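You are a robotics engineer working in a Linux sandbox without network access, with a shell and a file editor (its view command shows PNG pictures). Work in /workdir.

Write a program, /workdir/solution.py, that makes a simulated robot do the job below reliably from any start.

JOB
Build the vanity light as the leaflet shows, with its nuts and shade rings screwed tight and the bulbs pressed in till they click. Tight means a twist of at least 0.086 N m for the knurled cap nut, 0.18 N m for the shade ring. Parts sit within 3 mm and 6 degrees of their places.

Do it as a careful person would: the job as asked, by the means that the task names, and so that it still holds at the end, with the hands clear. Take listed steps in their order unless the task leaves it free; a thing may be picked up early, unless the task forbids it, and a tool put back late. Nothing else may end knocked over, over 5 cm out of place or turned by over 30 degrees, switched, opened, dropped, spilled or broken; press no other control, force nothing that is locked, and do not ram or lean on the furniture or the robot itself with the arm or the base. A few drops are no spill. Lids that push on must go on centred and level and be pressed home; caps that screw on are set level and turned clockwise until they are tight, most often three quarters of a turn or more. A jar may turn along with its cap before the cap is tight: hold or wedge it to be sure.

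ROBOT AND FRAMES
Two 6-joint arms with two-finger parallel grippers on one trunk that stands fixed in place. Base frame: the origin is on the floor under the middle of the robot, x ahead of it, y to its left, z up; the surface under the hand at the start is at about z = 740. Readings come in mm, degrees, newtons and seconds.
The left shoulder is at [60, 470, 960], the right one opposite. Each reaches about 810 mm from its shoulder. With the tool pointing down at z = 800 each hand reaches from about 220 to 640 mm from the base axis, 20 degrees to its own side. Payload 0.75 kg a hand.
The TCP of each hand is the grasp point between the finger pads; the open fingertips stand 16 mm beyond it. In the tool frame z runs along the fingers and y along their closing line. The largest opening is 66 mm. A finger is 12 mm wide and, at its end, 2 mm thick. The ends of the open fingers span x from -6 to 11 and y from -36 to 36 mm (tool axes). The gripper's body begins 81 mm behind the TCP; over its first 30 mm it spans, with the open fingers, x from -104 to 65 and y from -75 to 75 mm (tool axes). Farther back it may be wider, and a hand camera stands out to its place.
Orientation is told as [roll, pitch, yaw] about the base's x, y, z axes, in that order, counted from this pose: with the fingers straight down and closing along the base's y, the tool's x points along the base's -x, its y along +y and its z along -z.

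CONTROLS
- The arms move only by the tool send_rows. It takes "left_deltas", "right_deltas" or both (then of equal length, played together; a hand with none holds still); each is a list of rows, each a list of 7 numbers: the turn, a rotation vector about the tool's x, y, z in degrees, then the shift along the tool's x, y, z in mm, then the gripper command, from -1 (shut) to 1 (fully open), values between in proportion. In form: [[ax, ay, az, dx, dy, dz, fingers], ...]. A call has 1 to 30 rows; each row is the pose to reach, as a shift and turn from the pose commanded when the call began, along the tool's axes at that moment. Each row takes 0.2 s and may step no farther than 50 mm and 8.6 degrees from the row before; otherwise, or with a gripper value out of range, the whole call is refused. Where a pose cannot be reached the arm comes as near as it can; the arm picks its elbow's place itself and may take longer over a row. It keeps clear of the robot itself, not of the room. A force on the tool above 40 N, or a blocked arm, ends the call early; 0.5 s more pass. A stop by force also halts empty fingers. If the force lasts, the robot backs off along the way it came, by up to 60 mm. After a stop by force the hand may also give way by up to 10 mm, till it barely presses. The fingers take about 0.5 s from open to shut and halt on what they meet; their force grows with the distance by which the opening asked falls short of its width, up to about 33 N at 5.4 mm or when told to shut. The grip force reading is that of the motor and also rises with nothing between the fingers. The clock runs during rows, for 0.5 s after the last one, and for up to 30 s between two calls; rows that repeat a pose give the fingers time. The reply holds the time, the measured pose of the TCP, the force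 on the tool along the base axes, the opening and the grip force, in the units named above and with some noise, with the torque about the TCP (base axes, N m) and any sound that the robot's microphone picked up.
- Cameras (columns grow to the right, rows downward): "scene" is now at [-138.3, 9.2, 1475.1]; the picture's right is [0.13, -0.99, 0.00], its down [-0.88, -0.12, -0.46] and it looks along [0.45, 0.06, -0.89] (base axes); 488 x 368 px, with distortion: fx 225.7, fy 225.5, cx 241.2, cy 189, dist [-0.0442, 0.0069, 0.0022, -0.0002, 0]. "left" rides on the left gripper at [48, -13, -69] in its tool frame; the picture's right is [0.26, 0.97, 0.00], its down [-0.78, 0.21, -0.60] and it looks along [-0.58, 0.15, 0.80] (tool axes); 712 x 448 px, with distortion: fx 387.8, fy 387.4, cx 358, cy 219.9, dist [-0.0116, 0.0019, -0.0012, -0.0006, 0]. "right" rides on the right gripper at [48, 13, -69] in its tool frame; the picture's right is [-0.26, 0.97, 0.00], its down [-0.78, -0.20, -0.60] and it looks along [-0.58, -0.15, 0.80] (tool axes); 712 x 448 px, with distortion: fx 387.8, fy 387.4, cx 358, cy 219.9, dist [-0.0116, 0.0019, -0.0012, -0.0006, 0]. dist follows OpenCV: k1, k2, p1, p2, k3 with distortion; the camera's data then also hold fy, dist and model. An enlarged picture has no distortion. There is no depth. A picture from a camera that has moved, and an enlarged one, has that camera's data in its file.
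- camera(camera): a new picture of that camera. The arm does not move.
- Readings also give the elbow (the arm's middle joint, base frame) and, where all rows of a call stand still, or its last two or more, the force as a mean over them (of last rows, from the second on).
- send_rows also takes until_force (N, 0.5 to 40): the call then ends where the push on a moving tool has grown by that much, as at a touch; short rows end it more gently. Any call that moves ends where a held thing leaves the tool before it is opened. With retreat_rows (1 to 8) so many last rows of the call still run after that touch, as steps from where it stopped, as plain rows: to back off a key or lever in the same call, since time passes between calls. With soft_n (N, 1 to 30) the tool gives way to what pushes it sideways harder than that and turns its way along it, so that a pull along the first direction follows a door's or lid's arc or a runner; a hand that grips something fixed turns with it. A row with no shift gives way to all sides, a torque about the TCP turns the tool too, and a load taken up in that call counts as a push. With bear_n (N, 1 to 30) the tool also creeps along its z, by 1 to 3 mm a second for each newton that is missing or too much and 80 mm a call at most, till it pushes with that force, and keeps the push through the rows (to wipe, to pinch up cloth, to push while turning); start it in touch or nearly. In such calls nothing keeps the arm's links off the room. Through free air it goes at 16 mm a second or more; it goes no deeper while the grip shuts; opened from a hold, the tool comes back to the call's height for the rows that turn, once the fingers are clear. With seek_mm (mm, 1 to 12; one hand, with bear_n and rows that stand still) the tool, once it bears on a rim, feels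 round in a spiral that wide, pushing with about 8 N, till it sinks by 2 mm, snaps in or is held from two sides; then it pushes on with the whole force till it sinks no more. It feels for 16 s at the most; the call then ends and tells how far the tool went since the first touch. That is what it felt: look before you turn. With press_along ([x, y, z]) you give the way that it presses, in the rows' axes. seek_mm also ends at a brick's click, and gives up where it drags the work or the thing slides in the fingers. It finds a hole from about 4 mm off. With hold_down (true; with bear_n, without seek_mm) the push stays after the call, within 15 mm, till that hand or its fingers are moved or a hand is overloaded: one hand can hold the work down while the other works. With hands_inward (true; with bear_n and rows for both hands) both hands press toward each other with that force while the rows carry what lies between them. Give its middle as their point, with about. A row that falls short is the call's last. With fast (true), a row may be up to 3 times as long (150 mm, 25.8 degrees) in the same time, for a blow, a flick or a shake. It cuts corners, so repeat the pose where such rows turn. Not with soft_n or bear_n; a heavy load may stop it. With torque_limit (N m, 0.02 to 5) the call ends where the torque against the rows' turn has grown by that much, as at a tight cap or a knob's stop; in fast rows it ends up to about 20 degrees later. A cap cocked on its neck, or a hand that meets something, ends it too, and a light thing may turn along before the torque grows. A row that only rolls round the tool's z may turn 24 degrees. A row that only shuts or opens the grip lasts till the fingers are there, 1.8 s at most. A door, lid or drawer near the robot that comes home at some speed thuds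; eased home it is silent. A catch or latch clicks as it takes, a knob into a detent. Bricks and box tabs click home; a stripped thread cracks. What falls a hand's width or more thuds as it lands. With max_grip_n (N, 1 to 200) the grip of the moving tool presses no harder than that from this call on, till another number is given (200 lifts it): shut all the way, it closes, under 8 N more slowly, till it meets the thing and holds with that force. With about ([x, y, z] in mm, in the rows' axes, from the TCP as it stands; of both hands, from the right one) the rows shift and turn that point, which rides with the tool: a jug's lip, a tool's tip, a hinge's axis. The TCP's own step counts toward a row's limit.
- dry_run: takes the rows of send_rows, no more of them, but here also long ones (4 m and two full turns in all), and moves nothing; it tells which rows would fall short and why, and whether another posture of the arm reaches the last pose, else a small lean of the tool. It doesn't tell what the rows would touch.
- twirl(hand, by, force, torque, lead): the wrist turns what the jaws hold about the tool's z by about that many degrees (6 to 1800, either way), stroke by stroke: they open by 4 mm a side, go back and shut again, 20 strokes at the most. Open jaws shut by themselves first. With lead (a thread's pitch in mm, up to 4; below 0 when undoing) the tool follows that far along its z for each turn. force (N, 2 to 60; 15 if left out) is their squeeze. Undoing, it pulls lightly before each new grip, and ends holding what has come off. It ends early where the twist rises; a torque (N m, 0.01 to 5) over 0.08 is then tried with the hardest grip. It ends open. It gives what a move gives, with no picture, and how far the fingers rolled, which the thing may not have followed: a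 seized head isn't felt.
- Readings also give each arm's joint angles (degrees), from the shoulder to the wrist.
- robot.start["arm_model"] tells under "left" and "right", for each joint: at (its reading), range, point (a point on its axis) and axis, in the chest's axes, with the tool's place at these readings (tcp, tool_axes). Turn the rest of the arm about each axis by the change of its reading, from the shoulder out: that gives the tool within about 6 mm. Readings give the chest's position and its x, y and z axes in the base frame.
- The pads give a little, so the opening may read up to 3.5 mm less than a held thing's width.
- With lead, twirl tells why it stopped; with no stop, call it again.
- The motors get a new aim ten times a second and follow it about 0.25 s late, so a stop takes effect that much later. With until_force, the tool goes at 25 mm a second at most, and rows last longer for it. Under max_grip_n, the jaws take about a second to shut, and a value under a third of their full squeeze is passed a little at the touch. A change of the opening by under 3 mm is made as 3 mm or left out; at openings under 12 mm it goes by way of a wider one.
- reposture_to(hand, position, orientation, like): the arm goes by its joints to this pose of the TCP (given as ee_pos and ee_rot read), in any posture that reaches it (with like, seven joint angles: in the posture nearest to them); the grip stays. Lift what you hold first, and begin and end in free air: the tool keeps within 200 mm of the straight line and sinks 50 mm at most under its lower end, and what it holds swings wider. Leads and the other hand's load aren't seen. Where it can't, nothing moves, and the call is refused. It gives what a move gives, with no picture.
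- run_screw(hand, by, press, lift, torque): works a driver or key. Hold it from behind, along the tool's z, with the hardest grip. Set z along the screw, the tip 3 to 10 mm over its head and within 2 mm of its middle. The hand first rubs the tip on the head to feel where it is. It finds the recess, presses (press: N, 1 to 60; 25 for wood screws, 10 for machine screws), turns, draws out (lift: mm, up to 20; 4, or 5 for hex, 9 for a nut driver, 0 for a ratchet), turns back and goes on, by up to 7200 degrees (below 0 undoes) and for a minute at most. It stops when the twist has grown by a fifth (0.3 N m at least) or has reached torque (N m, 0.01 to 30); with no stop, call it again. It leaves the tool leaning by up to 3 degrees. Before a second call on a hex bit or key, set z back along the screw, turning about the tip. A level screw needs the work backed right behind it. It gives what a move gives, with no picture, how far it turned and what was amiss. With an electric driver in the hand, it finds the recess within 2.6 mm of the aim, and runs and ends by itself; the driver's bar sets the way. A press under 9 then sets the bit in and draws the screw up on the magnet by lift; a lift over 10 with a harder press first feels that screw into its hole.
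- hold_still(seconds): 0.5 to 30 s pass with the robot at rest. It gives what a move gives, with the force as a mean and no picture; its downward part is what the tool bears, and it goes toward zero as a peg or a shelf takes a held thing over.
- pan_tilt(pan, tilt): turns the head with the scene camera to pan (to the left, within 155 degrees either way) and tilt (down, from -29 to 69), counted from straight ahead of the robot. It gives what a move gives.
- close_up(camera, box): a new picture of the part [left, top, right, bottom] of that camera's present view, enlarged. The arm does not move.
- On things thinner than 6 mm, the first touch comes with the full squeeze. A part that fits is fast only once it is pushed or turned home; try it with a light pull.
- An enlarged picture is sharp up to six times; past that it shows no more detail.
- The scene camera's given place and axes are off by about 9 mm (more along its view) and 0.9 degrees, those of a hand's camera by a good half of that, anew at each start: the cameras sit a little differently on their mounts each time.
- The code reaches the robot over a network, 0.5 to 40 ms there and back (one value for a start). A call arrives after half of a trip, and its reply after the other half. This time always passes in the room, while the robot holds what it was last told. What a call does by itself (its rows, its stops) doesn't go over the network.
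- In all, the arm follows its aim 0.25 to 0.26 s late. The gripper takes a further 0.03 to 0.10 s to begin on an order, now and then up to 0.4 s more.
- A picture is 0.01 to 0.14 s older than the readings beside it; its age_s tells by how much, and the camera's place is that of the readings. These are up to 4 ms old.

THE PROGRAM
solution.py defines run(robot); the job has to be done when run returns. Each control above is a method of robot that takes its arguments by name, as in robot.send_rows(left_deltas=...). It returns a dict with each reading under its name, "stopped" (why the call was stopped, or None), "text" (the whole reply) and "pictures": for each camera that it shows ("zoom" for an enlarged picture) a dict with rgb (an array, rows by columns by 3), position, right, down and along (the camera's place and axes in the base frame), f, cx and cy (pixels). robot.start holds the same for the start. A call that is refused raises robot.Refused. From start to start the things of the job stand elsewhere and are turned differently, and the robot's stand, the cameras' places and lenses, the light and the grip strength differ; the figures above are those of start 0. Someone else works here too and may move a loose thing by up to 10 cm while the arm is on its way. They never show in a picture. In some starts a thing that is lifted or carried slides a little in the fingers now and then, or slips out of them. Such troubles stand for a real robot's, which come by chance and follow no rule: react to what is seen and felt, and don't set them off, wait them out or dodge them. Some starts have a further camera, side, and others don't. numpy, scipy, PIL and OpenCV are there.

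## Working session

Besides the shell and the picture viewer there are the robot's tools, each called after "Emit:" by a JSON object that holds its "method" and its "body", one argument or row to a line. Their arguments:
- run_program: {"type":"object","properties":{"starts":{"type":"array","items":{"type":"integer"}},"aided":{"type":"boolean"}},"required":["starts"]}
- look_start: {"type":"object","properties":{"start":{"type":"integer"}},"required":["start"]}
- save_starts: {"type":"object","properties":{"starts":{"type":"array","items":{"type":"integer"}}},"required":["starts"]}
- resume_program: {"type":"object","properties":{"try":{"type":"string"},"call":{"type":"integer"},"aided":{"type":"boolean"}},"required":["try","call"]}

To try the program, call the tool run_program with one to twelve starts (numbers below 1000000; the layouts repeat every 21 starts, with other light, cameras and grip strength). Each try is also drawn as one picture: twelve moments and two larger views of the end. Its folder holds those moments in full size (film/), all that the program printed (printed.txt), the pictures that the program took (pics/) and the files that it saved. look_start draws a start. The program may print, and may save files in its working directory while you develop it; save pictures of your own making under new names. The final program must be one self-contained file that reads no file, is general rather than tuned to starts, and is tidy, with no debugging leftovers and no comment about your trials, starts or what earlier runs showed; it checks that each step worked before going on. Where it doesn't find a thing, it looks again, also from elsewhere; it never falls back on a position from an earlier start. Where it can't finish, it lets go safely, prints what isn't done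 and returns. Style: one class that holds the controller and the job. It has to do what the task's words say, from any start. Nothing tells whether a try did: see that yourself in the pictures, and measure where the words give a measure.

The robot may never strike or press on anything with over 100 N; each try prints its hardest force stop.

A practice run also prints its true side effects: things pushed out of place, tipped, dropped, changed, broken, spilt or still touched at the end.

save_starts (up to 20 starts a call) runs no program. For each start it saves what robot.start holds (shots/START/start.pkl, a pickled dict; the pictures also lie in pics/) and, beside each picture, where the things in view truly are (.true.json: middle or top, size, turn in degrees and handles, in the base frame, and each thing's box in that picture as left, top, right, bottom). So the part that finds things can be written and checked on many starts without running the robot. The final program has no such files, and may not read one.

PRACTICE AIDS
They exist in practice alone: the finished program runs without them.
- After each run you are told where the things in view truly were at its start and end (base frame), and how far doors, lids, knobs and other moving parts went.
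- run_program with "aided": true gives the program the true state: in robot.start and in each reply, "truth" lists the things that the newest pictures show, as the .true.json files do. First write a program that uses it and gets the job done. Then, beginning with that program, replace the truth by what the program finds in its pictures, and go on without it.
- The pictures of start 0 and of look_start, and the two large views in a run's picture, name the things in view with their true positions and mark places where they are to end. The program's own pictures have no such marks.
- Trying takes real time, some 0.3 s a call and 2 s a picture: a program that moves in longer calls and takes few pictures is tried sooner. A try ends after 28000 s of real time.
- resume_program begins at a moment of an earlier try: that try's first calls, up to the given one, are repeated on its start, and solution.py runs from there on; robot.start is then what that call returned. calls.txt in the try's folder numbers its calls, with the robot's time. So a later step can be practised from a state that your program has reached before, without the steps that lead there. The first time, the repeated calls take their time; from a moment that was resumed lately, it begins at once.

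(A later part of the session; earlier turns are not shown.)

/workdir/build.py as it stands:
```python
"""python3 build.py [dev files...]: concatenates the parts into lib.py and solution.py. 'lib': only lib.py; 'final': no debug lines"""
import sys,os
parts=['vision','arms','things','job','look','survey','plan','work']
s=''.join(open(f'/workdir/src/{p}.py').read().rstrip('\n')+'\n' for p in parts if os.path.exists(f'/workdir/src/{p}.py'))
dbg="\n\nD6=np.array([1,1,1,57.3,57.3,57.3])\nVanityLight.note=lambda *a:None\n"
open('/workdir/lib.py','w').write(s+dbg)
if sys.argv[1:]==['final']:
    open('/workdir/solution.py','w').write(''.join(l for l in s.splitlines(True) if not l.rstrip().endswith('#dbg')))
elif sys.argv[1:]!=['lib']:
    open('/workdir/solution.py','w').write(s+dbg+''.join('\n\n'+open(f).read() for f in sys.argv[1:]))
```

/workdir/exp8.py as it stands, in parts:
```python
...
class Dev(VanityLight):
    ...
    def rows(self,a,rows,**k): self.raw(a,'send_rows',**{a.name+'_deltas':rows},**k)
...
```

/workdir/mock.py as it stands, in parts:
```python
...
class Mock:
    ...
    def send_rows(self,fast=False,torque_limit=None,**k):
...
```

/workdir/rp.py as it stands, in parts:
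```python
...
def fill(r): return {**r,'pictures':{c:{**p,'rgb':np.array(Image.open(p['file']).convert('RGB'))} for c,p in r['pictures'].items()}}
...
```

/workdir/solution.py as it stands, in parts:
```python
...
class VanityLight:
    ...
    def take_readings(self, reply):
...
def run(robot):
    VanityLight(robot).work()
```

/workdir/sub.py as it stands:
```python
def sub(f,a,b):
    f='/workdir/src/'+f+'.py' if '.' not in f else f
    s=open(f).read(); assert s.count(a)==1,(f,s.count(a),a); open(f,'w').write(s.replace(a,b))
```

```bash
cd /workdir; python3 - <<'EOF'
from sub import sub
sub('job', '''            self.take_readings(self.robot.send_rows(**{name: v.tolist() for name, v in rows.items()}, **pace, **options))
''', '''            rows = {name: deltas.tolist() for name, deltas in rows.items()}
            self.take_readings(self.robot.send_rows(**rows, **pace, **options))
''')
EOF
python3 build.py final; awk 'length>120{print FILENAME": "FNR": "length}' solution.py; cat mk.sh; sed -n 1,200p mock.py | head -150; cat sr.py
```

```text
#!/bin/bash
# mk.sh layouts: compact mock
python3 mock.py "$@" -v 2>&1 | awk '/PICK/{for(i=1;i<=NF;i++) if($i=="cost" && $(i+1)>28) print; next} /HITCH|robot s|Stopped|Not done|Trace|Error|File|JUMP|LIMIT|FAR|REFUSED/' | sed 's/  */ /g' | cut -c1-150
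"""dev: kinematic mock (no vision): python3 mock.py layouts..."""
from pl1 import *
class Mock:
    class Refused(Exception): pass
    def __init__(self,job):
        self.job=job; self.t=0; self.width=0; self.turns=0; self.calls=0; self.worst=[]; self.pics=0
        self.a={a.name:Record(q=a.q.copy(),aim=a.q.copy(),gap=66.,arm=a) for a in job.arms}
    def reply(self,stopped=None,text=''):
        r={'stopped':stopped,'text':text,'time_s':self.t}; self.calls+=1
        for n,s in self.a.items():
            T=shifted(forward(s.q),s.arm.shoulder); r[n+'_ee_pos']=T[:3,3]; r[n+'_ee_rot']=Rotation.from_matrix(T[:3,:3]@DOWN).as_euler('xyz',degrees=True)
            r[n+'_finger_gap']=s.gap; r[n+'_force']=np.zeros(3); r[n+'_ft_torque']=UP*.4*(self.turns>2); r[n+'_grasp_force']=5
        return r
    def move(self,s,T,ground=None):
        q,d=backward(T)
        if d>604: print('   FAR',d)
        if ground is not None:
            if abs(q-s.aim).max()>.6: print('   JUMP',np.degrees(q-s.aim).round(),np.degrees(q).round(),self.job.doing)
            if (abs(np.degrees(q))>[180,106,175,178,125,178]).any() or q[4]<.1: print('   LIMIT',np.degrees(q).round(),self.job.doing)
            for t in (.25,.5,.75,1):
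                P=shifted(forward(s.q+(q-s.aim)*t),s.arm.shoulder); h=s.arm.held
                self.worst.append((max(overlap(ground.tight,P,BODY)+5,overlap(ground.tight,P,finger_points(s.gap)) if self.job.doing[0]=='fly' else -99,overlap(ground.tight,P@h.T,skin(SHAPES[h.part.kind],8))-3 if h and self.job.doing[0]=='fly' else -99),self.job.doing,round(self.t)))
        s.aim=q; lo,hi=friction(q); s.q=np.clip(s.q,q-hi,q-lo)
    def send_rows(self,fast=False,torque_limit=None,**k):
        ground=self.job.relief(self.job.standing())
        for n,s in self.a.items():
            if n+'_deltas' not in k: continue
            rows=np.array(k[n+'_deltas'],float); assert len(rows)<=30 and abs(rows[:,6]).max()<=1
            R=np.vstack([np.zeros(7),rows]); tr=Rotation.from_rotvec(R[:,:3],degrees=True); da=np.degrees((tr[:-1].inv()*tr[1:]).magnitude()); ds=np.linalg.norm(np.diff(R[:,3:6],axis=0),axis=1)
            pure=(abs(R[:,[0,1,3,4,5]]).max()==0)
            if ds.max()>50*(3 if fast else 1) or da.max()>(24 if pure else 25.8 if fast else 8.6): print('   REFUSED',ds.max(),da.max(),self.job.doing)
            T0=forward(s.aim)
            for r in rows:
                self.move(s,T0@pose(r[3:6],turn(np.radians(r[:3]))),ground); want=(r[6]+1)*33
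                g=max(want,self.width) if want<s.gap else want
                if abs(g-s.gap)>5 and len(rows)<3: self.t+=.5
                s.gap=g
        self.t+=.2*len(rows)+.55
        if torque_limit:
            self.turns+=1
            if self.turns>2:
                for s in self.a.values(): s.aim=s.q.copy()
                return self.reply('torque')
        return self.reply(text='heard: snap')
    def hold_still(self,seconds): self.t+=seconds; return self.reply()
    def reposture_to(self,hand,position,orientation):
        s=self.a[hand]; self.move(s,pose(np.array(position)-s.arm.shoulder,Rotation.from_euler('xyz',orientation,degrees=True).as_matrix()@DOWN)); self.t+=2
        return self.reply()
class M(VanityLight):
    doing=('',); clear=2.5
    def snap(self,arm,box=None):
        self.robot.pics+=1; return self.placed(Record(**vars(arm.lens),arm=arm,gap=arm.gap,q=arm.q))
    def sight_fixture(self,view,least=25,score=0): return True
    def fit_part(self,view,kind,guesses,*a,**k): return Record(T=guesses[8] if len(guesses)==17 else guesses[0] if len(guesses)%5 or a[1]!=6 else view.tool@view.arm.held.T,worth=.9,score=.9,count=99)
    def take(self,arm,part,P,grip,early): self.robot.width=np.mean(grip.gaps); super().take(arm,part,P,grip,early)
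    def pick(self,parts,early=False):
        self.doing=('pick',parts[0].kind); super().pick(parts,early)
    def run_down(self,slot): self.robot.turns=0; slot.turned=THREADS[slot.kind].turns-600; self.robot.width=THREADS[slot.kind].width; self.doing=('screw',slot.kind); super().run_down(slot)
    def tighten(self,slot):
        if '-i' in sys.argv and slot.kind=='ring' and not hasattr(slot,'was'):
            slot.was=1; slot.part.T[2,3]=64; self.unmount(slot,self.pose_of(slot.part)@UPENDED['ring']); raise Hitch('upside down')
        self.doing=('tighten',slot.kind); super().tighten(slot); self.robot.turns=0
    def push_home(self,slot,lean): self.robot.width=0; self.doing=("push",slot.kind); super().push_home(slot,lean)
    def press(self,slot): self.robot.width=0; self.doing=('press',); super().press(slot)
    def deliver(self,arm): self.doing=('deliver',arm.held.part.kind); super().deliver(arm)
    def fly(self,*a,**k):
        d=self.doing; self.doing=('fly',)+d
        try: super().fly(*a,**k)
        finally: self.doing=d
    def sight_post(self,view,slot): return Record(score=.9*(slot.kind=="bulb" or "-p" not in sys.argv),worth=.9,height=KINDS[slot.kind].seat,T=self.fixture@slot.part.T)
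    def prove(self,*a): pass
    def told(self,arm,T): return 'lean %.0f'%lean_of(T)
    def note(self,*a):
        if a[0]=='HITCH' or VERB: print('  ',round(self.robot.t),*a)
VERB='-v' in sys.argv
if __name__=='__main__':
  for s in map(int,[a for a in sys.argv[1:] if a[0]!='-']):
    job=make(s,np.random.default_rng(s)); job.__class__=M; job.robot=Mock(job); t=time.time()
    if len(job.parts)<18:
        for k in ('ring','bulb'):
            while job.missing(k): job.parts.append(Record(kind=k,T=pose(carry(job.mat,[90,-20,0])) if k=='ring' else lying(k,carry(job.mat,[-100+100*job.missing(k),570,-9]),s),slot=None,failed=[],askew=False,waits=0))
    if '-b' in sys.argv:
        n=max(job.loose('nut'),key=lambda p:p.T[0,3]); sh=min(job.loose('shade'),key=lambda p:np.linalg.norm(p.T[:3,3]-n.T[:3,3])); a=job.nearest_arm(n.T[:3,3])
        sh.T=pose(np.r_[(n.T[:3,3]-unit((n.T[:3,3]-a.shoulder)*[1,1,0])*85)[:2],749]); print('moved',sh.T[:3,3])
    if '-i' in sys.argv:
        for c in job.loose('cup')[:2]: c.T=c.T@UPENDED['cup']
    for a,y in zip(job.arms,(200,-80)): job.jump(a,pose([235,y,1100],DOWN))
    job.work()
    W={}
    for w,d,tt in job.robot.worst:
        if w>W.get(d,(-1,))[0]: W[d]=(round(float(w)),tt)
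    print(s,'robot s %.0f calls %d pics %d real %.0f'%(job.robot.t,job.robot.calls,job.robot.pics,time.time()-t),W)
"""survey regression: python3 sr.py runs..."""
from rp import *
NAMES={'bar':'cover bar','nut':'cap nut','cup':'socket cup','gasket':'gasket','shade':'dish','ring':'shade ring','bulb':'bulb'}
for run in sys.argv[1:]:
    R=Replay(run); job=VanityLight(R); L=[]; job.note=lambda *a:L.append(a); t=time.time()
    try: job.survey()
    except Exception as e: print(run,'ERR',repr(e)[:80]); continue
    st=[(a[1],float(a[3].split()[0]),a[5],a[2]) for a in L if a[0]=='  stock']
    ok=sorted((w,k) for k,w,s,p in st if not s and w>.55); spare=sorted(((w,k) for k,w,s,p in st if s),reverse=True)
    print(run[-7:],'parts',len(job.parts),'low',ok[:3],'spare',spare[:2],'nuts',[(w,tuple(map(int,p[:2]))) for k,w,s,p in st if k=='nut' and not s],[p.T[:3,2].round(1) for p in job.parts if p.kind=='nut' and p.T[2,2]<.5],'%.0fs'%(time.time()-t))
```

```bash
cd /workdir; cat rp.py | head -60; cat harness.py | head -70
```

```text
"""dev: replay of logged runs with lib.py"""
import pickle,json,glob,os,sys,time
from lib import *
from PIL import Image
np.set_printoptions(precision=2,suppress=True,linewidth=200)
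D6=np.array([1,1,1,57.3,57.3,57.3])
def fill(r): return {**r,'pictures':{c:{**p,'rgb':np.array(Image.open(p['file']).convert('RGB'))} for c,p in r['pictures'].items()}}
class Replay:
    class Refused(Exception): pass
    def __init__(self,run):
        self.run=run; s,self.log=pickle.load(open(f'/workdir/runs/{run}/log.pkl','rb')); self.n=0
        files=sorted(glob.glob(f'/workdir/runs/{run}/pics/*.png'),key=lambda f:int(os.path.basename(f).split('_')[0]))
        for c,p in s['pictures'].items(): p['file']=[f for f in files if f.endswith(f'_{c}.png')][0]
        files=[f for f in files if f not in [p['file'] for p in s['pictures'].values()]]
        self.start=fill(s)
        for l in self.log:
            for c,p in l[2]['pictures'].items():
                while not files[0].endswith(f'_{c}.png'): files.pop(0)
                p['file']=files.pop(0)
    def __getattr__(self,name):
        def call(**k):
            n,kk,r,st=self.log[self.n]; self.n+=1
            assert n==name,(self.n,n,name)
            return fill(r)
        return call
def views(run):
    """job and all views of a run, by call number"""
    R=Replay(run); job=VanityLight(R); V={}
    for i,(n,k,r,st) in enumerate(R.log):
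        if 'time_s' in r: job.take_readings(r)
        if n in('camera','close_up') and k['camera'] in('left','right'):
            R.n=i; arm=job.arms[k['camera']=='right']; V[i+1]=job.snap(arm,k.get('box')); V[i+1].zoom=n=='close_up'; V[i+1].n=i+1
    T={}
    for r in [R.start]+[l[2] for l in R.log]:
        for t in r.get('truth',[]): T[(t['name'],tuple(np.round(np.array(t['centre'])/4)))]=t
    return job,V,list(T.values())
def fixture_of(truth):
    g=np.mean([t['centre'] for t in truth if 'gasket' in t['name']],0); return pose([g[0]-130,g[1]-125,749])
def draw(view,solids,screens=(),scale=1,col=(0,255,0),img=None,spacing=4):
    if img is None: img=cv2.resize(view.rgb,None,fx=scale,fy=scale,interpolation=cv2.INTER_CUBIC)
    if solids:
        e=edges_of(view,solids,list(screens)+getattr(view,'screens',[]),spacing)
        for u in e.uv:
            p=np.round((u+0.5)*scale-0.5).astype(int); cv2.circle(img,tuple(map(int,p)),1 if scale>1.5 else 0,col,-1)
    return img
def crop(view,img,X,size,scale=1):
    u=((project(view,np.array(X,float))+.5)*scale).astype(int); p=np.pad(img,((size,size),(size,size),(0,0))); u=np.clip(u,0,np.array(img.shape[1::-1]))
    return p[u[1]+size//2:u[1]+size//2+size,u[0]+size//2:u[0]+size//2+size]
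def save(img,name='/workdir/m1.png'): Image.fromarray(img).save(name)
def grid(imgs,cols):
    h=max(i.shape[0] for i in imgs);w=max(i.shape[1] for i in imgs);rows=(len(imgs)+cols-1)//cols
    M=np.zeros((rows*h,cols*w,3),np.uint8)
    for k,i in enumerate(imgs): M[k//cols*h:k//cols*h+i.shape[0],k%cols*w:k%cols*w+i.shape[1]]=i
    return M
def state(run,n,cls=None):
    """the job as it was after call n, with a robot that replays the log from there"""
    R=Replay(run); R.n=n; cls=cls or VanityLight; job=cls.__new__(cls); vars(job).update(pickle.load(open(f'/workdir/runs/{run}/state_{n}.pkl','rb'))); job.robot=R; job.reply=R.log[n-1][2]; job.note=print
    return job
def view_at(job,n):
    """the view of call n (1-based)"""
import os, pickle, time, traceback
class Logged:
    """dev only: logs all calls (pictures without pixels: they lie in pics/)"""
    def __init__(self, robot):
        self.r=robot; self.start=robot.start; self.Refused=robot.Refused; self.log=[]; self.job=None; self.notes=open('notes.txt','w'); self.t=robot.start.get('time_s',0); self.n=0; self.t0=time.time()
    def strip(self,r): return {**r,'pictures':{c:{a:b for a,b in p.items() if a!='rgb'} for c,p in r['pictures'].items()}}
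    def note(self,*a): print(f'[{self.n} {self.t:.1f}]',*a,file=self.notes,flush=True)
    def __getattr__(self,n):
        f=getattr(self.r,n)
        def call(**k):
            try: r=f(**k)
            except self.Refused as e: self.note('REFUSED',n,e); raise
            self.t=r.get('time_s',self.t); self.n+=1
            st={a.name:dict(aim=None if a.aim is None else a.aim.copy(),way=a.way.copy(),lead=a.lead.copy(),asked=getattr(a,'asked',None),before=a.q.copy()) for a in self.job.arms} if self.job else None
            self.log.append((n,k,self.strip(r),st))
            if r.get('truth'): self.truth=r['truth']
            if r['stopped']: self.note('STOPPED',n,r['stopped'])
            for line in r['text'].split('\n'):
                if n not in('camera','close_up') and not line.startswith(('time_s','left_','right_','chest','head pan','left joints','right joints','stops so far','stopped in')) and line.strip(): self.note('   >',n,line[:400])
            return r
        return call
    def save(self): pickle.dump((self.strip(self.start),self.log),open('log.pkl','wb')); self.note('real seconds',round(time.time()-self.t0))
    def keep(self):
        pickle.dump({k:v for k,v in vars(self.job).items() if k not in('robot','note','reply','survey_lines')},open(f'state_{self.n}.pkl','wb')); self.note('KEPT',self.n)
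def run(robot):
    np.set_printoptions(precision=2,suppress=True,linewidth=200)
    r=Logged(robot)
    if 'RESUME' in globals():
        job=Dev.__new__(Dev); job.robot=r; r.n=RESUME[1]
        if os.path.exists(f'/workdir/runs/{RESUME[0]}/state_{r.n}.pkl'):
            vars(job).update(pickle.load(open(f'/workdir/runs/{RESUME[0]}/state_{r.n}.pkl','rb'))); job.reply=robot.start
    else: job=Dev(r)
    r.job=job; job.note=r.note
    try: job.main()
    except Exception:
        r.note(traceback.format_exc()); print(traceback.format_exc()[-300:])
    finally: r.save()
```

```bash
cd /workdir; cat > eq.py <<'EOF'
"""replays a logged run through solution.py and compares the commands"""
import sys,importlib.util,time
from rp import Replay,fill,np
spec=importlib.util.spec_from_file_location('sol','/workdir/solution.py'); sol=importlib.util.module_from_spec(spec); spec.loader.exec_module(sol)
class R2(Replay):
    worst=0
    def __getattr__(self,name):
        def call(**k):
            n,kk,r,st=self.log[self.n]; self.n+=1
            assert n==name and set(k)==set(kk),(self.n,n,name,set(k),set(kk))
            for a in k:
                if isinstance(k[a],str): assert k[a]==kk[a]
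                else:
                    assert np.shape(k[a])==np.shape(kk[a]),(self.n,a)
                    d=np.abs(np.array(k[a],float)-np.array(kk[a],float)).max(); R2.worst=max(R2.worst,d); assert d<0.5,(self.n,a,d)
            return fill(r)
        return call
r=R2(sys.argv[1]); t=time.time()
try: sol.run(r)
except AssertionError as e: print('DIFF',e)
print(sys.argv[1],'calls',r.n,'of',len(r.log),'worst',R2.worst,'%.0f s'%(time.time()-t))
EOF
ls runs | grep 031; grep -c HITCH runs/031_*/notes.txt
```

```text
031_start174
031_start182
031_start188
031_start190
031_start191
031_start194
031_start196
031_start200
031_start201
031_start204
031_start205
031_start206
runs/031_start174/notes.txt:0
runs/031_start182/notes.txt:2
runs/031_start188/notes.txt:1
runs/031_start190/notes.txt:1
runs/031_start191/notes.txt:2
runs/031_start194/notes.txt:5
runs/031_start196/notes.txt:1
runs/031_start200/notes.txt:3
runs/031_start201/notes.txt:3
runs/031_start204/notes.txt:0
runs/031_start205/notes.txt:3
runs/031_start206/notes.txt:1
```

```bash
cd /workdir; (timeout 550 python3 eq.py 031_start194 > /tmp/e1.txt 2>&1 &  timeout 550 python3 eq.py 031_start200 > /tmp/e2.txt 2>&1; wait); tail -8 /tmp/e1.txt /tmp/e2.txt
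```

```text
tail: option used in invalid context -- 8
```

```bash
cat /tmp/e1.txt /tmp/e2.txt | cut -c1-200
```

```text
At 166 s: the nut is not tight yet.
At 361 s: the fingers missed the cup.
At 364 s: the cup is not where it was.
At 447 s: the gasket slipped out of the fingers.
At 905 s: the bulb is not where it was.
The vanity light is built.
031_start194 calls 663 of 663 worst 0 76 s
At 290 s: the cup slipped out of the fingers.
At 551 s: the shade lies otherwise in the fingers.
At 799 s: the bulb is not where it was.
The vanity light is built.
031_start200 calls 584 of 584 worst 0 92 s
```

```bash
cd /workdir; python3 - <<'EOF'
from sub import sub
sub('job','part=None, done=False, clicks=0)','part=None, done=False, clicks=0, unproven=False)')
sub('work','''        if self.clicks == slot.clicks and slot.tries < 3:
''','''        slot.unproven = self.clicks == slot.clicks
        if slot.unproven and slot.tries < 3:
''')
sub('work','''        if self.clicks == slot.clicks:
            print("A bulb''','''        if slot.unproven:
            print("A bulb''')
sub('work','for slot in self.slots if not slot.done]\n        print','for slot in self.slots if not slot.done or slot.unproven]\n        print')
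EOF
python3 build.py final; grep -n "note(\|dbg\|told(\|open(\|truth" solution.py; awk 'length>120{print FILENAME": "FNR": "length}' solution.py; timeout 500 python3 eq.py 031_start205 | cut -c1-150; cp solution.py old/final_032.py; cp -r src old/src_032; wc -l solution.py
```

```text
At 344 s: the fingers missed the cup.
At 346 s: the cup is not where it was.
At 817 s: the bulb slipped out of the fingers.
The vanity light is built.
031_start205 calls 655 of 655 worst 0 66 s
2152 solution.py
```

Emit:
{"method": "run_program", "body": {
  "starts": [207,208,209,210,211,212,213,214,215,216,217,218],
  "aided": false
}}

```text
start 207: the program ran to its end; ended at 914 s after 638 calls; force stops 0; side effects: none; picture: runs/032_start207/film.png
truly, at the start (base frame, mm): lamp cover bar middle [332.0, 110.0, 760.0], turned -85.0 degrees; socket cup middle [313.0, -313.0, 758.0], turned 78.0 degrees; shade gasket middle [573.0, 355.0, 759.0], turned 90.0 degrees; frosted dish shade middle [370.0, 475.0, 766.0], turned 90.0 degrees; socket cup middle [291.0, -225.0, 758.0], turned -32.0 degrees; shade gasket middle [573.0, 275.0, 759.0], turned 90.0 degrees; frosted dish shade middle [540.0, 475.0, 766.0], turned 90.0 degrees; socket cup middle [396.0, -215.0, 758.0], turned 135.0 degrees; shade gasket middle [573.0, 195.0, 759.0], turned 90.0 degrees; frosted dish shade middle [588.0, -259.0, 766.0], turned -159.0 degrees; knurled cap nut middle [458.0, -208.0, 759.0], turned 109.0 degrees; knurled cap nut middle [515.0, -87.0, 759.0], turned 95.0 degrees; shade ring middle [603.0, 93.0, 759.0], turned 155.0 degrees; push-in bulb middle [659.0, 412.0, 759.0], turned -74.0 degrees; shade ring middle [531.0, 76.0, 759.0], turned 99.0 degrees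; push-in bulb middle [487.0, 716.0, 759.0], turned -91.0 degrees
truly, at the end (base frame, mm): lamp cover bar middle [441.0, 152.0, 776.0], turned -90.0 degrees; frosted dish shade middle [442.0, 291.0, 826.0], turned -47.0 degrees; frosted dish shade middle [443.0, 150.0, 826.0], turned 45.0 degrees; socket cup middle [442.0, 150.0, 796.0], turned 176.0 degrees; shade gasket middle [442.0, 11.0, 807.0], turned 36.0 degrees; frosted dish shade middle [443.0, 11.0, 826.0], turned -158.0 degrees; knurled cap nut middle [441.0, 221.0, 796.0], turned 138.0 degrees; knurled cap nut middle [442.0, 81.0, 796.0], turned 60.0 degrees; shade ring middle [442.0, 11.0, 823.0], turned 153.0 degrees; push-in bulb middle [442.0, 11.0, 854.0], turned 172.0 degrees; shade ring middle [441.0, 151.0, 823.0], turned 170.0 degrees; push-in bulb middle [441.0, 151.0, 854.0], turned 18.0 degrees; shade ring middle [441.0, 291.0, 823.0], turned 115.0 degrees; push-in bulb middle [441.0, 291.0, 854.0], turned 176.0 degrees; blue t-shirt middle [633.0, -456.0, 772.0], its own corners (two of the hem, then the upper outer ends) [[554.0, -460.0, 741.0], [626.0, -452.0, 741.0], [682.0, -554.0, 741.0], [578.0, -379.0, 741.0]], the middle of its top edge [717.0, -479.0, 745.0], 21% lying open; lamp backplate middle [441.0, 151.0, 789.0], turned -90.0 degrees
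The vanity light is built.

start 208: the program ran to its end; ended at 968 s after 661 calls; force stops 0; side effects: none; picture: runs/032_start208/film.png
truly, at the start (base frame, mm): lamp cover bar middle [303.0, 235.0, 760.0], turned -87.0 degrees; socket cup middle [330.0, -284.0, 755.0], turned 8.0 degrees; shade gasket middle [573.0, 405.0, 759.0], turned 90.0 degrees; frosted dish shade middle [370.0, 525.0, 766.0], turned 90.0 degrees; socket cup middle [322.0, -91.0, 758.0], turned 79.0 degrees; shade gasket middle [573.0, 325.0, 759.0], turned 90.0 degrees; frosted dish shade middle [655.0, 544.0, 762.0], turned 161.0 degrees; socket cup middle [420.0, -90.0, 758.0], turned 90.0 degrees; shade gasket middle [573.0, 245.0, 759.0], turned 90.0 degrees; frosted dish shade middle [545.0, -135.0, 766.0], turned 90.0 degrees; knurled cap nut middle [442.0, -143.0, 759.0], turned 72.0 degrees; knurled cap nut middle [657.0, -99.0, 750.0], turned -115.0 degrees; shade ring middle [545.0, 99.0, 759.0], turned 116.0 degrees; push-in bulb middle [499.0, 510.0, 768.0], turned 172.0 degrees; shade ring middle [633.0, -16.0, 757.0], turned 178.0 degrees; push-in bulb middle [520.0, 745.0, 759.0], turned 159.0 degrees
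truly, at the end (base frame, mm): lamp cover bar middle [440.0, 202.0, 776.0], turned -90.0 degrees; socket cup middle [441.0, 202.0, 796.0], turned -159.0 degrees; shade gasket middle [440.0, 342.0, 807.0], turned 59.0 degrees; frosted dish shade middle [442.0, 201.0, 826.0], turned -60.0 degrees; socket cup middle [441.0, 61.0, 796.0], turned 100.0 degrees; shade gasket middle [440.0, 201.0, 807.0], turned 66.0 degrees; frosted dish shade middle [442.0, 61.0, 826.0], turned 176.0 degrees; socket cup middle [441.0, 341.0, 796.0], turned -79.0 degrees; shade gasket middle [441.0, 62.0, 807.0], turned 125.0 degrees; frosted dish shade middle [441.0, 343.0, 826.0], turned -147.0 degrees; knurled cap nut middle [440.0, 272.0, 796.0], turned -43.0 degrees; shade ring middle [440.0, 202.0, 823.0], turned 169.0 degrees; push-in bulb middle [440.0, 202.0, 854.0], turned -106.0 degrees; shade ring middle [440.0, 342.0, 823.0], turned -131.0 degrees; push-in bulb middle [440.0, 62.0, 854.0], turned 170.0 degrees; shade ring middle [440.0, 62.0, 823.0], turned 32.0 degrees
At 198 s: the nut is not where it was.
At 753 s: the ring is out of reach.
At 878 s: the bulb did not go onto its post.
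The vanity light is built.

start 209: the program ran to its end; ended at 919 s after 663 calls; force stops 0; side effects: none; picture: runs/032_start209/film.png
truly, at the start (base frame, mm): lamp cover bar middle [327.0, 50.0, 760.0], turned -90.0 degrees; socket cup middle [310.0, -244.0, 758.0], turned 42.0 degrees; shade gasket middle [573.0, 255.0, 759.0], turned 90.0 degrees; frosted dish shade middle [370.0, 375.0, 766.0], turned 90.0 degrees; socket cup middle [304.0, -352.0, 758.0], turned -54.0 degrees; shade gasket middle [573.0, 175.0, 759.0], turned 90.0 degrees; frosted dish shade middle [570.0, 375.0, 766.0], turned 167.0 degrees; socket cup middle [420.0, -240.0, 758.0], turned 90.0 degrees; shade gasket middle [573.0, 95.0, 759.0], turned 90.0 degrees; frosted dish shade middle [590.0, -343.0, 766.0], turned 155.0 degrees; knurled cap nut middle [466.0, -328.0, 759.0], turned 146.0 degrees; knurled cap nut middle [646.0, -228.0, 750.0], turned 159.0 degrees; shade ring middle [550.0, 23.0, 759.0], turned 55.0 degrees; push-in bulb middle [291.0, 486.0, 767.0], turned 159.0 degrees; shade ring middle [547.0, -125.0, 759.0], turned 114.0 degrees; push-in bulb middle [337.0, 628.0, 759.0], turned 170.0 degrees
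truly, at the end (base frame, mm): lamp cover bar middle [435.0, 49.0, 776.0], turned -90.0 degrees; frosted dish shade middle [436.0, 48.0, 826.0], turned -49.0 degrees; shade gasket middle [435.0, -91.0, 807.0], turned 21.0 degrees; frosted dish shade middle [437.0, 187.0, 826.0], turned 151.0 degrees; socket cup middle [434.0, -92.0, 796.0], turned 111.0 degrees; shade gasket middle [436.0, 48.0, 807.0], turned -139.0 degrees; frosted dish shade middle [435.0, -92.0, 826.0], turned -173.0 degrees; knurled cap nut middle [435.0, 118.0, 796.0], turned 161.0 degrees; shade ring middle [436.0, 188.0, 823.0], turned 150.0 degrees; push-in bulb middle [436.0, 188.0, 854.0], turned -119.0 degrees; shade ring middle [435.0, -92.0, 823.0], turned 144.0 degrees; push-in bulb middle [435.0, 48.0, 854.0], turned 102.0 degrees; shade ring middle [435.0, 48.0, 823.0], turned 68.0 degrees; push-in bulb middle [435.0, -92.0, 854.0], turned 124.0 degrees; blue t-shirt middle [633.0, -556.0, 772.0], its own corners (two of the hem, then the upper outer ends) [[554.0, -560.0, 741.0], [626.0, -552.0, 741.0], [682.0, -654.0, 741.0], [578.0, -479.0, 741.0]], the middle of its top edge [717.0, -579.0, 745.0], 21% lying open
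At 558 s: the fingers missed the shade.
At 581 s: the shade is not where it was.
At 746 s: the ring slipped out of the fingers.
The vanity light is built.

start 210: the program ran to its end; ended at 860 s after 603 calls; force stops 0; side effects: none; picture: runs/032_start210/film.png
truly, at the start (base frame, mm): lamp cover bar middle [327.0, 150.0, 760.0], turned -90.0 degrees; socket cup middle [367.0, -339.0, 755.0], turned -167.0 degrees; shade gasket middle [573.0, 355.0, 759.0], turned 90.0 degrees; frosted dish shade middle [327.0, 523.0, 766.0], turned 80.0 degrees; socket cup middle [335.0, -161.0, 758.0], turned -98.0 degrees; shade gasket middle [573.0, 275.0, 759.0], turned 90.0 degrees; frosted dish shade middle [558.0, 509.0, 766.0], turned 7.0 degrees; socket cup middle [420.0, -140.0, 758.0], turned 90.0 degrees; shade gasket middle [573.0, 195.0, 759.0], turned 90.0 degrees; frosted dish shade middle [609.0, -197.0, 766.0], turned -52.0 degrees; knurled cap nut middle [420.0, -220.0, 759.0], turned 90.0 degrees; knurled cap nut middle [262.0, -262.0, 749.0], turned -82.0 degrees; shade ring middle [581.0, 116.0, 759.0], turned -70.0 degrees; push-in bulb middle [528.0, 709.0, 759.0], turned 59.0 degrees; shade ring middle [560.0, 13.0, 759.0], turned -124.0 degrees; push-in bulb middle [408.0, 699.0, 759.0], turned 35.0 degrees
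truly, at the end (base frame, mm): lamp cover bar middle [441.0, 151.0, 776.0], turned -90.0 degrees; socket cup middle [442.0, 11.0, 796.0], turned -17.0 degrees; shade gasket middle [441.0, 151.0, 807.0], turned 37.0 degrees; frosted dish shade middle [442.0, 290.0, 826.0], turned -60.0 degrees; socket cup middle [442.0, 290.0, 796.0], turned 103.0 degrees; shade gasket middle [442.0, 291.0, 807.0], turned 142.0 degrees; frosted dish shade middle [441.0, 150.0, 826.0], turned -35.0 degrees; socket cup middle [442.0, 150.0, 796.0], turned 121.0 degrees; shade gasket middle [441.0, 11.0, 807.0], turned -2.0 degrees; frosted dish shade middle [442.0, 12.0, 826.0], turned -7.0 degrees; knurled cap nut middle [441.0, 80.0, 796.0], turned 170.0 degrees; knurled cap nut middle [441.0, 220.0, 796.0], turned -103.0 degrees; shade ring middle [441.0, 150.0, 823.0], turned 131.0 degrees; push-in bulb middle [441.0, 150.0, 854.0], turned -119.0 degrees; shade ring middle [441.0, 290.0, 823.0], turned 18.0 degrees; push-in bulb middle [441.0, 10.0, 854.0], turned 92.0 degrees
The vanity light is built.

start 211: the program ran to its end; ended at 889 s after 643 calls; force stops 1, the hardest at 40 N; side effects: none; picture: runs/032_start211/film.png
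truly, at the start (base frame, mm): lamp cover bar middle [317.0, 131.0, 760.0], turned 97.0 degrees; socket cup middle [277.0, -142.0, 756.0], turned 46.0 degrees; shade gasket middle [573.0, 355.0, 759.0], turned 90.0 degrees; frosted dish shade middle [370.0, 475.0, 766.0], turned 90.0 degrees; socket cup middle [335.0, -279.0, 758.0], turned -61.0 degrees; shade gasket middle [573.0, 275.0, 759.0], turned 90.0 degrees; frosted dish shade middle [540.0, 475.0, 766.0], turned 90.0 degrees; socket cup middle [442.0, -138.0, 758.0], turned 3.0 degrees; shade gasket middle [573.0, 195.0, 759.0], turned 90.0 degrees; frosted dish shade middle [563.0, -179.0, 766.0], turned 90.0 degrees; knurled cap nut middle [438.0, -202.0, 759.0], turned -164.0 degrees; knurled cap nut middle [376.0, -393.0, 750.0], turned 64.0 degrees; shade ring middle [588.0, 87.0, 759.0], turned -100.0 degrees; push-in bulb middle [449.0, 687.0, 759.0], turned -31.0 degrees; shade ring middle [573.0, 25.0, 759.0], turned 90.0 degrees; push-in bulb middle [565.0, 744.0, 759.0], turned 90.0 degrees
truly, at the end (base frame, mm): lamp cover bar middle [437.0, 153.0, 776.0], turned 89.0 degrees; socket cup middle [438.0, 291.0, 796.0], turned -48.0 degrees; shade gasket middle [437.0, 152.0, 807.0], turned 69.0 degrees; frosted dish shade middle [438.0, 152.0, 826.0], turned 151.0 degrees; socket cup middle [437.0, 152.0, 796.0], turned 99.0 degrees; shade gasket middle [436.0, 12.0, 807.0], turned 57.0 degrees; frosted dish shade middle [439.0, 292.0, 826.0], turned 110.0 degrees; socket cup middle [436.0, 12.0, 796.0], turned 52.0 degrees; shade gasket middle [439.0, 292.0, 807.0], turned 59.0 degrees; frosted dish shade middle [437.0, 12.0, 826.0], turned 128.0 degrees; knurled cap nut middle [436.0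, 82.0, 796.0], turned -3.0 degrees; shade ring middle [438.0, 292.0, 823.0], turned 7.0 degrees; push-in bulb middle [436.0, 12.0, 854.0], turned 128.0 degrees; shade ring middle [437.0, 152.0, 823.0], turned 166.0 degrees; push-in bulb middle [438.0, 292.0, 854.0], turned 19.0 degrees; shade ring middle [436.0, 12.0, 823.0], turned 38.0 degrees
The vanity light is built.

start 212: the program ran to its end; ended at 967 s after 686 calls; force stops 0; side effects: none; picture: runs/032_start212/film.png
truly, at the start (base frame, mm): lamp cover bar middle [327.0, 200.0, 760.0], turned -90.0 degrees; socket cup middle [303.0, -111.0, 758.0], turned -87.0 degrees; shade gasket middle [573.0, 405.0, 759.0], turned 90.0 degrees; frosted dish shade middle [333.0, 561.0, 766.0], turned 20.0 degrees; socket cup middle [339.0, -220.0, 758.0], turned -110.0 degrees; shade gasket middle [573.0, 325.0, 759.0], turned 90.0 degrees; frosted dish shade middle [523.0, 530.0, 766.0], turned -95.0 degrees; socket cup middle [440.0, -105.0, 758.0], turned -63.0 degrees; shade gasket middle [573.0, 245.0, 759.0], turned 90.0 degrees; frosted dish shade middle [602.0, -143.0, 766.0], turned -45.0 degrees; knurled cap nut middle [420.0, -170.0, 759.0], turned 90.0 degrees; knurled cap nut middle [383.0, -161.0, 759.0], turned 90.0 degrees; shade ring middle [622.0, 148.0, 759.0], turned -177.0 degrees; push-in bulb middle [333.0, 770.0, 759.0], turned 140.0 degrees; shade ring middle [557.0, 87.0, 759.0], turned 174.0 degrees; push-in bulb middle [585.0, 729.0, 759.0], turned -58.0 degrees
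truly, at the end (base frame, mm): lamp cover bar middle [441.0, 202.0, 776.0], turned -90.0 degrees; frosted dish shade middle [443.0, 61.0, 826.0], turned -133.0 degrees; frosted dish shade middle [444.0, 201.0, 826.0], turned 165.0 degrees; frosted dish shade middle [442.0, 342.0, 826.0], turned -4.0 degrees; knurled cap nut middle [442.0, 271.0, 796.0], turned 70.0 degrees; knurled cap nut middle [443.0, 131.0, 796.0], turned 114.0 degrees; shade ring middle [443.0, 61.0, 823.0], turned 91.0 degrees; push-in bulb middle [443.0, 61.0, 854.0], turned 100.0 degrees; shade ring middle [442.0, 201.0, 823.0], turned -116.0 degrees; push-in bulb middle [442.0, 341.0, 854.0], turned 41.0 degrees; shade ring middle [442.0, 341.0, 823.0], turned 34.0 degrees; push-in bulb middle [442.0, 201.0, 854.0], turned 84.0 degrees; lamp backplate middle [442.0, 201.0, 789.0], turned -90.0 degrees; blue t-shirt middle [633.0, -406.0, 772.0], its own corners (two of the hem, then the upper outer ends) [[554.0, -410.0, 741.0], [626.0, -402.0, 741.0], [682.0, -504.0, 741.0], [578.0, -329.0, 741.0]], the middle of its top edge [717.0, -429.0, 745.0], 21% lying open; lamp parts board middle [455.0, 200.0, 751.0], turned -90.0 degrees
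At 285 s: the nut is not tight yet.
At 343 s: the cup is not where it was.
At 932 s: the bulb slipped out of the fingers.
The vanity light is built.

start 213: the program ran to its end; ended at 967 s after 672 calls; force stops 0; side effects: none; picture: runs/032_start213/film.png
truly, at the start (base frame, mm): lamp cover bar middle [355.0, 103.0, 760.0], turned -93.0 degrees; socket cup middle [351.0, -173.0, 758.0], turned 36.0 degrees; shade gasket middle [623.0, 305.0, 759.0], turned 90.0 degrees; frosted dish shade middle [420.0, 425.0, 766.0], turned 90.0 degrees; socket cup middle [344.0, -296.0, 758.0], turned -10.0 degrees; shade gasket middle [623.0, 225.0, 759.0], turned 90.0 degrees; frosted dish shade middle [579.0, 440.0, 766.0], turned -15.0 degrees; socket cup middle [470.0, -190.0, 758.0], turned 90.0 degrees; shade gasket middle [623.0, 145.0, 759.0], turned 90.0 degrees; frosted dish shade middle [595.0, -235.0, 766.0], turned 90.0 degrees; knurled cap nut middle [486.0, -249.0, 759.0], turned -134.0 degrees; knurled cap nut middle [412.0, -239.0, 759.0], turned 126.0 degrees; shade ring middle [586.0, -131.0, 759.0], turned 116.0 degrees; push-in bulb middle [447.0, 618.0, 759.0], turned -52.0 degrees; shade ring middle [673.0, -129.0, 759.0], turned -139.0 degrees; push-in bulb middle [634.0, 559.0, 768.0], turned 95.0 degrees
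truly, at the end (base frame, mm): lamp cover bar middle [487.0, 103.0, 776.0], turned -90.0 degrees; frosted dish shade middle [490.0, 243.0, 826.0], turned -42.0 degrees; frosted dish shade middle [489.0, 102.0, 826.0], turned -89.0 degrees; socket cup middle [489.0, -37.0, 796.0], turned 62.0 degrees; shade gasket middle [489.0, -37.0, 807.0], turned 122.0 degrees; frosted dish shade middle [488.0, -36.0, 826.0], turned 101.0 degrees; shade ring middle [488.0, 243.0, 823.0], turned 72.0 degrees; push-in bulb middle [488.0, 103.0, 854.0], turned 161.0 degrees; shade ring middle [488.0, 103.0, 823.0], turned -138.0 degrees; push-in bulb middle [488.0, -37.0, 854.0], turned 152.0 degrees; shade ring middle [488.0, -37.0, 823.0], turned -150.0 degrees; push-in bulb middle [488.0, 243.0, 854.0], turned -154.0 degrees; blue t-shirt middle [683.0, -506.0, 772.0], its own corners (two of the hem, then the upper outer ends) [[604.0, -510.0, 741.0], [676.0, -502.0, 741.0], [732.0, -604.0, 741.0], [628.0, -429.0, 741.0]], the middle of its top edge [767.0, -529.0, 745.0], 21% lying open; lamp backplate middle [488.0, 103.0, 789.0], turned -90.0 degrees
At 835 s: the bulb lies otherwise in the fingers.
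At 836 s: the bulb lies otherwise in the fingers.
At 838 s: the bulb lies otherwise in the fingers.
At 861 s: the bulb did not click.
The vanity light is built.

start 214: the program ran to its end; ended at 1029 s after 699 calls; force stops 0; side effects: none; picture: runs/032_start214/film.png
truly, at the start (base frame, mm): lamp cover bar middle [327.0, 150.0, 760.0], turned -90.0 degrees; socket cup middle [366.0, -294.0, 758.0], turned -3.0 degrees; shade gasket middle [573.0, 355.0, 759.0], turned 90.0 degrees; frosted dish shade middle [356.0, 506.0, 766.0], turned 120.0 degrees; socket cup middle [294.0, -162.0, 758.0], turned 128.0 degrees; shade gasket middle [573.0, 275.0, 759.0], turned 90.0 degrees; frosted dish shade middle [540.0, 475.0, 766.0], turned 90.0 degrees; socket cup middle [420.0, -140.0, 758.0], turned 90.0 degrees; shade gasket middle [573.0, 195.0, 759.0], turned 90.0 degrees; frosted dish shade middle [602.0, -231.0, 766.0], turned -146.0 degrees; knurled cap nut middle [479.0, -206.0, 759.0], turned 109.0 degrees; knurled cap nut middle [637.0, -57.0, 749.0], turned -93.0 degrees; shade ring middle [536.0, 102.0, 759.0], turned -172.0 degrees; push-in bulb middle [416.0, 660.0, 759.0], turned 141.0 degrees; shade ring middle [570.0, 16.0, 759.0], turned 49.0 degrees; push-in bulb middle [549.0, 719.0, 759.0], turned 152.0 degrees
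truly, at the end (base frame, mm): lamp cover bar middle [441.0, 150.0, 776.0], turned -90.0 degrees; frosted dish shade middle [442.0, 289.0, 826.0], turned -27.0 degrees; frosted dish shade middle [441.0, 149.0, 826.0], turned 57.0 degrees; shade gasket middle [441.0, 9.0, 807.0], turned 52.0 degrees; frosted dish shade middle [442.0, 9.0, 826.0], turned -134.0 degrees; knurled cap nut middle [441.0, 79.0, 796.0], turned -7.0 degrees; knurled cap nut middle [442.0, 219.0, 796.0], turned 167.0 degrees; shade ring middle [441.0, 149.0, 823.0], turned -107.0 degrees; push-in bulb middle [442.0, 289.0, 854.0], turned 156.0 degrees; shade ring middle [442.0, 289.0, 823.0], turned 175.0 degrees; push-in bulb middle [441.0, 149.0, 854.0], turned -154.0 degrees; shade ring middle [441.0, 9.0, 823.0], turned 96.0 degrees; push-in bulb middle [441.0, 9.0, 854.0], turned 140.0 degrees; blue t-shirt middle [633.0, -456.0, 772.0], its own corners (two of the hem, then the upper outer ends) [[554.0, -460.0, 741.0], [626.0, -452.0, 741.0], [682.0, -554.0, 741.0], [578.0, -379.0, 741.0]], the middle of its top edge [717.0, -479.0, 745.0], 21% lying open; lamp backplate middle [441.0, 149.0, 789.0], turned -90.0 degrees; lamp parts board middle [455.0, 150.0, 751.0], turned -90.0 degrees
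At 889 s: the ring is not tight yet.
At 925 s: the bulb slipped out of the fingers.
The vanity light is built.

start 215: the program ran to its end; ended at 985 s after 711 calls; force stops 0; side effects: none; picture: runs/032_start215/film.png
truly, at the start (base frame, mm): lamp cover bar middle [327.0, 50.0, 760.0], turned -90.0 degrees; socket cup middle [344.0, -206.0, 758.0], turned -76.0 degrees; shade gasket middle [573.0, 255.0, 759.0], turned 90.0 degrees; frosted dish shade middle [370.0, 375.0, 766.0], turned 90.0 degrees; socket cup middle [356.0, -387.0, 758.0], turned -162.0 degrees; shade gasket middle [573.0, 175.0, 759.0], turned 90.0 degrees; frosted dish shade middle [559.0, 383.0, 766.0], turned 161.0 degrees; socket cup middle [424.0, -265.0, 758.0], turned -113.0 degrees; shade gasket middle [573.0, 95.0, 759.0], turned 90.0 degrees; frosted dish shade middle [562.0, -307.0, 766.0], turned 28.0 degrees; knurled cap nut middle [420.0, -320.0, 759.0], turned 90.0 degrees; knurled cap nut middle [276.0, -386.0, 750.0], turned 142.0 degrees; shade ring middle [548.0, -157.0, 759.0], turned 80.0 degrees; push-in bulb middle [342.0, 574.0, 759.0], turned -162.0 degrees; shade ring middle [611.0, -47.0, 759.0], turned 128.0 degrees; push-in bulb middle [512.0, 544.0, 763.0], turned 27.0 degrees
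truly, at the end (base frame, mm): lamp cover bar middle [438.0, 44.0, 776.0], turned -91.0 degrees; frosted dish shade middle [438.0, 44.0, 826.0], turned 33.0 degrees; shade gasket middle [434.0, -96.0, 807.0], turned 38.0 degrees; frosted dish shade middle [440.0, 183.0, 826.0], turned 129.0 degrees; shade gasket middle [437.0, 43.0, 807.0], turned 178.0 degrees; frosted dish shade middle [433.0, -98.0, 826.0], turned 40.0 degrees; knurled cap nut middle [435.0, -27.0, 796.0], turned -4.0 degrees; knurled cap nut middle [438.0, 113.0, 796.0], turned 19.0 degrees; shade ring middle [434.0, -97.0, 823.0], turned 48.0 degrees; push-in bulb middle [440.0, 183.0, 854.0], turned -112.0 degrees; shade ring middle [440.0, 183.0, 823.0], turned 74.0 degrees; push-in bulb middle [437.0, 43.0, 854.0], turned -4.0 degrees; shade ring middle [437.0, 43.0, 823.0], turned -118.0 degrees; push-in bulb middle [434.0, -97.0, 854.0], turned 151.0 degrees; blue t-shirt middle [633.0, -556.0, 772.0], its own corners (two of the hem, then the upper outer ends) [[554.0, -560.0, 741.0], [626.0, -552.0, 741.0], [682.0, -654.0, 741.0], [578.0, -479.0, 741.0]], the middle of its top edge [717.0, -579.0, 745.0], 21% lying open
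At 182 s: the nut is not tight yet.
At 205 s: the nut is not tight yet.
At 214 s: the fingers missed the nut on its post.
At 398 s: the hand did not get to its place.
At 604 s: the shade slipped out of the fingers.
The vanity light is built.

start 216: the program ran to its end; ended at 919 s after 656 calls; force stops 0; side effects: none; picture: runs/032_start216/film.png
truly, at the start (base frame, mm): lamp cover bar middle [377.0, 200.0, 760.0], turned -90.0 degrees; socket cup middle [321.0, -96.0, 755.0], turned 14.0 degrees; shade gasket middle [623.0, 405.0, 759.0], turned 90.0 degrees; frosted dish shade middle [362.0, 670.0, 766.0], turned -92.0 degrees; socket cup middle [366.0, -192.0, 758.0], turned 62.0 degrees; shade gasket middle [623.0, 325.0, 759.0], turned 90.0 degrees; frosted dish shade middle [646.0, 535.0, 766.0], turned -116.0 degrees; socket cup middle [470.0, -90.0, 758.0], turned 90.0 degrees; shade gasket middle [623.0, 245.0, 759.0], turned 90.0 degrees; frosted dish shade middle [619.0, -150.0, 766.0], turned -155.0 degrees; knurled cap nut middle [494.0, -150.0, 759.0], turned -32.0 degrees; knurled cap nut middle [552.0, -268.0, 759.0], turned 173.0 degrees; shade ring middle [606.0, 150.0, 759.0], turned 79.0 degrees; push-in bulb middle [652.0, 668.0, 767.0], turned 106.0 degrees; shade ring middle [673.0, 71.0, 759.0], turned 57.0 degrees; push-in bulb middle [517.0, 725.0, 759.0], turned 25.0 degrees
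truly, at the end (base frame, mm): lamp cover bar middle [490.0, 202.0, 776.0], turned -91.0 degrees; socket cup middle [490.0, 61.0, 796.0], turned 76.0 degrees; shade gasket middle [490.0, 201.0, 807.0], turned 48.0 degrees; frosted dish shade middle [492.0, 201.0, 826.0], turned -165.0 degrees; socket cup middle [491.0, 201.0, 796.0], turned 152.0 degrees; shade gasket middle [492.0, 340.0, 807.0], turned 69.0 degrees; frosted dish shade middle [493.0, 341.0, 826.0], turned -139.0 degrees; socket cup middle [492.0, 340.0, 796.0], turned 151.0 degrees; shade gasket middle [489.0, 62.0, 807.0], turned 123.0 degrees; frosted dish shade middle [491.0, 61.0, 826.0], turned -88.0 degrees; knurled cap nut middle [491.0, 271.0, 796.0], turned 9.0 degrees; knurled cap nut middle [490.0, 131.0, 796.0], turned 155.0 degrees; shade ring middle [490.0, 61.0, 823.0], turned 134.0 degrees; push-in bulb middle [491.0, 201.0, 854.0], turned 146.0 degrees; shade ring middle [491.0, 201.0, 823.0], turned 140.0 degrees; push-in bulb middle [490.0, 61.0, 854.0], turned 80.0 degrees
At 528 s: the gasket is not seen on its seat.
At 620 s: the shade lies otherwise in the fingers.
The vanity light is built.

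start 217: the program ran to its end; ended at 989 s after 710 calls; force stops 0; side effects: none; picture: runs/032_start217/film.png
truly, at the start (base frame, mm): lamp cover bar middle [327.0, 50.0, 760.0], turned -90.0 degrees; socket cup middle [330.0, -230.0, 758.0], turned 90.0 degrees; shade gasket middle [573.0, 255.0, 759.0], turned 90.0 degrees; frosted dish shade middle [370.0, 375.0, 766.0], turned 90.0 degrees; socket cup middle [340.0, -387.0, 758.0], turned 79.0 degrees; shade gasket middle [573.0, 175.0, 759.0], turned 90.0 degrees; frosted dish shade middle [540.0, 375.0, 766.0], turned 90.0 degrees; socket cup middle [420.0, -240.0, 758.0], turned 90.0 degrees; shade gasket middle [573.0, 95.0, 759.0], turned 90.0 degrees; frosted dish shade middle [562.0, -340.0, 766.0], turned -88.0 degrees; knurled cap nut middle [411.0, -304.0, 759.0], turned -1.0 degrees; knurled cap nut middle [261.0, -344.0, 750.0], turned -121.0 degrees; shade ring middle [545.0, -214.0, 759.0], turned 45.0 degrees; push-in bulb middle [272.0, 482.0, 763.0], turned -178.0 degrees; shade ring middle [584.0, -98.0, 759.0], turned 59.0 degrees; push-in bulb middle [696.0, 399.0, 759.0], turned -172.0 degrees
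truly, at the end (base frame, mm): lamp cover bar middle [437.0, 43.0, 776.0], turned -92.0 degrees; socket cup middle [433.0, -96.0, 796.0], turned 98.0 degrees; shade gasket middle [442.0, 184.0, 807.0], turned 82.0 degrees; frosted dish shade middle [437.0, 43.0, 826.0], turned -38.0 degrees; socket cup middle [441.0, 184.0, 796.0], turned -102.0 degrees; shade gasket middle [438.0, 44.0, 807.0], turned 81.0 degrees; frosted dish shade middle [442.0, 184.0, 826.0], turned 73.0 degrees; socket cup middle [438.0, 44.0, 796.0], turned -132.0 degrees; shade gasket middle [434.0, -95.0, 807.0], turned 83.0 degrees; frosted dish shade middle [434.0, -97.0, 826.0], turned -67.0 degrees; knurled cap nut middle [435.0, -26.0, 796.0], turned 130.0 degrees; knurled cap nut middle [439.0, 114.0, 796.0], turned 1.0 degrees; shade ring middle [433.0, -96.0, 823.0], turned 27.0 degrees; push-in bulb middle [433.0, -96.0, 854.0], turned 124.0 degrees; shade ring middle [437.0, 44.0, 823.0], turned -5.0 degrees; push-in bulb middle [441.0, 184.0, 854.0], turned -180.0 degrees
At 177 s: the nut is not tight yet.
At 187 s: the fingers missed the nut on its post.
At 515 s: the fingers missed the gasket.
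At 730 s: the hand did not get to its place.
The vanity light is built.

start 218: the program ran to its end; ended at 933 s after 636 calls; force stops 0; side effects: none; picture: runs/032_start218/film.png
truly, at the start (base frame, mm): lamp cover bar middle [327.0, 150.0, 760.0], turned -90.0 degrees; socket cup middle [323.0, -367.0, 749.0], turned -35.0 degrees; shade gasket middle [573.0, 355.0, 759.0], turned 90.0 degrees; frosted dish shade middle [370.0, 475.0, 766.0], turned 90.0 degrees; socket cup middle [315.0, -255.0, 758.0], turned 156.0 degrees; shade gasket middle [573.0, 275.0, 759.0], turned 90.0 degrees; frosted dish shade middle [540.0, 475.0, 766.0], turned 90.0 degrees; socket cup middle [420.0, -140.0, 758.0], turned 90.0 degrees; shade gasket middle [573.0, 195.0, 759.0], turned 90.0 degrees; frosted dish shade middle [612.0, -242.0, 766.0], turned 147.0 degrees; knurled cap nut middle [456.0, -191.0, 759.0], turned 139.0 degrees; knurled cap nut middle [382.0, -272.0, 759.0], turned 21.0 degrees; shade ring middle [685.0, -106.0, 750.0], turned -152.0 degrees; push-in bulb middle [531.0, 663.0, 759.0], turned -13.0 degrees; shade ring middle [606.0, 34.0, 759.0], turned -116.0 degrees; push-in bulb middle [693.0, 506.0, 759.0], turned -124.0 degrees
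truly, at the end (base frame, mm): lamp cover bar middle [440.0, 152.0, 776.0], turned -91.0 degrees; socket cup middle [442.0, 292.0, 796.0], turned -44.0 degrees; shade gasket middle [440.0, 152.0, 807.0], turned 47.0 degrees; frosted dish shade middle [441.0, 292.0, 826.0], turned -38.0 degrees; socket cup middle [440.0, 151.0, 796.0], turned -162.0 degrees; shade gasket middle [442.0, 291.0, 807.0], turned 91.0 degrees; frosted dish shade middle [441.0, 151.0, 826.0], turned -5.0 degrees; socket cup middle [439.0, 11.0, 796.0], turned 52.0 degrees; shade gasket middle [439.0, 12.0, 807.0], turned 5.0 degrees; frosted dish shade middle [439.0, 13.0, 826.0], turned 159.0 degrees; knurled cap nut middle [440.0, 222.0, 796.0], turned 147.0 degrees; knurled cap nut middle [439.0, 82.0, 796.0], turned 139.0 degrees; shade ring middle [438.0, 12.0, 823.0], turned -174.0 degrees; push-in bulb middle [441.0, 292.0, 854.0], turned -24.0 degrees; shade ring middle [441.0, 292.0, 823.0], turned 41.0 degrees; push-in bulb middle [440.0, 152.0, 854.0], turned -121.0 degrees
At 673 s: the ring slipped out of the fingers.
The vanity light is built.
```

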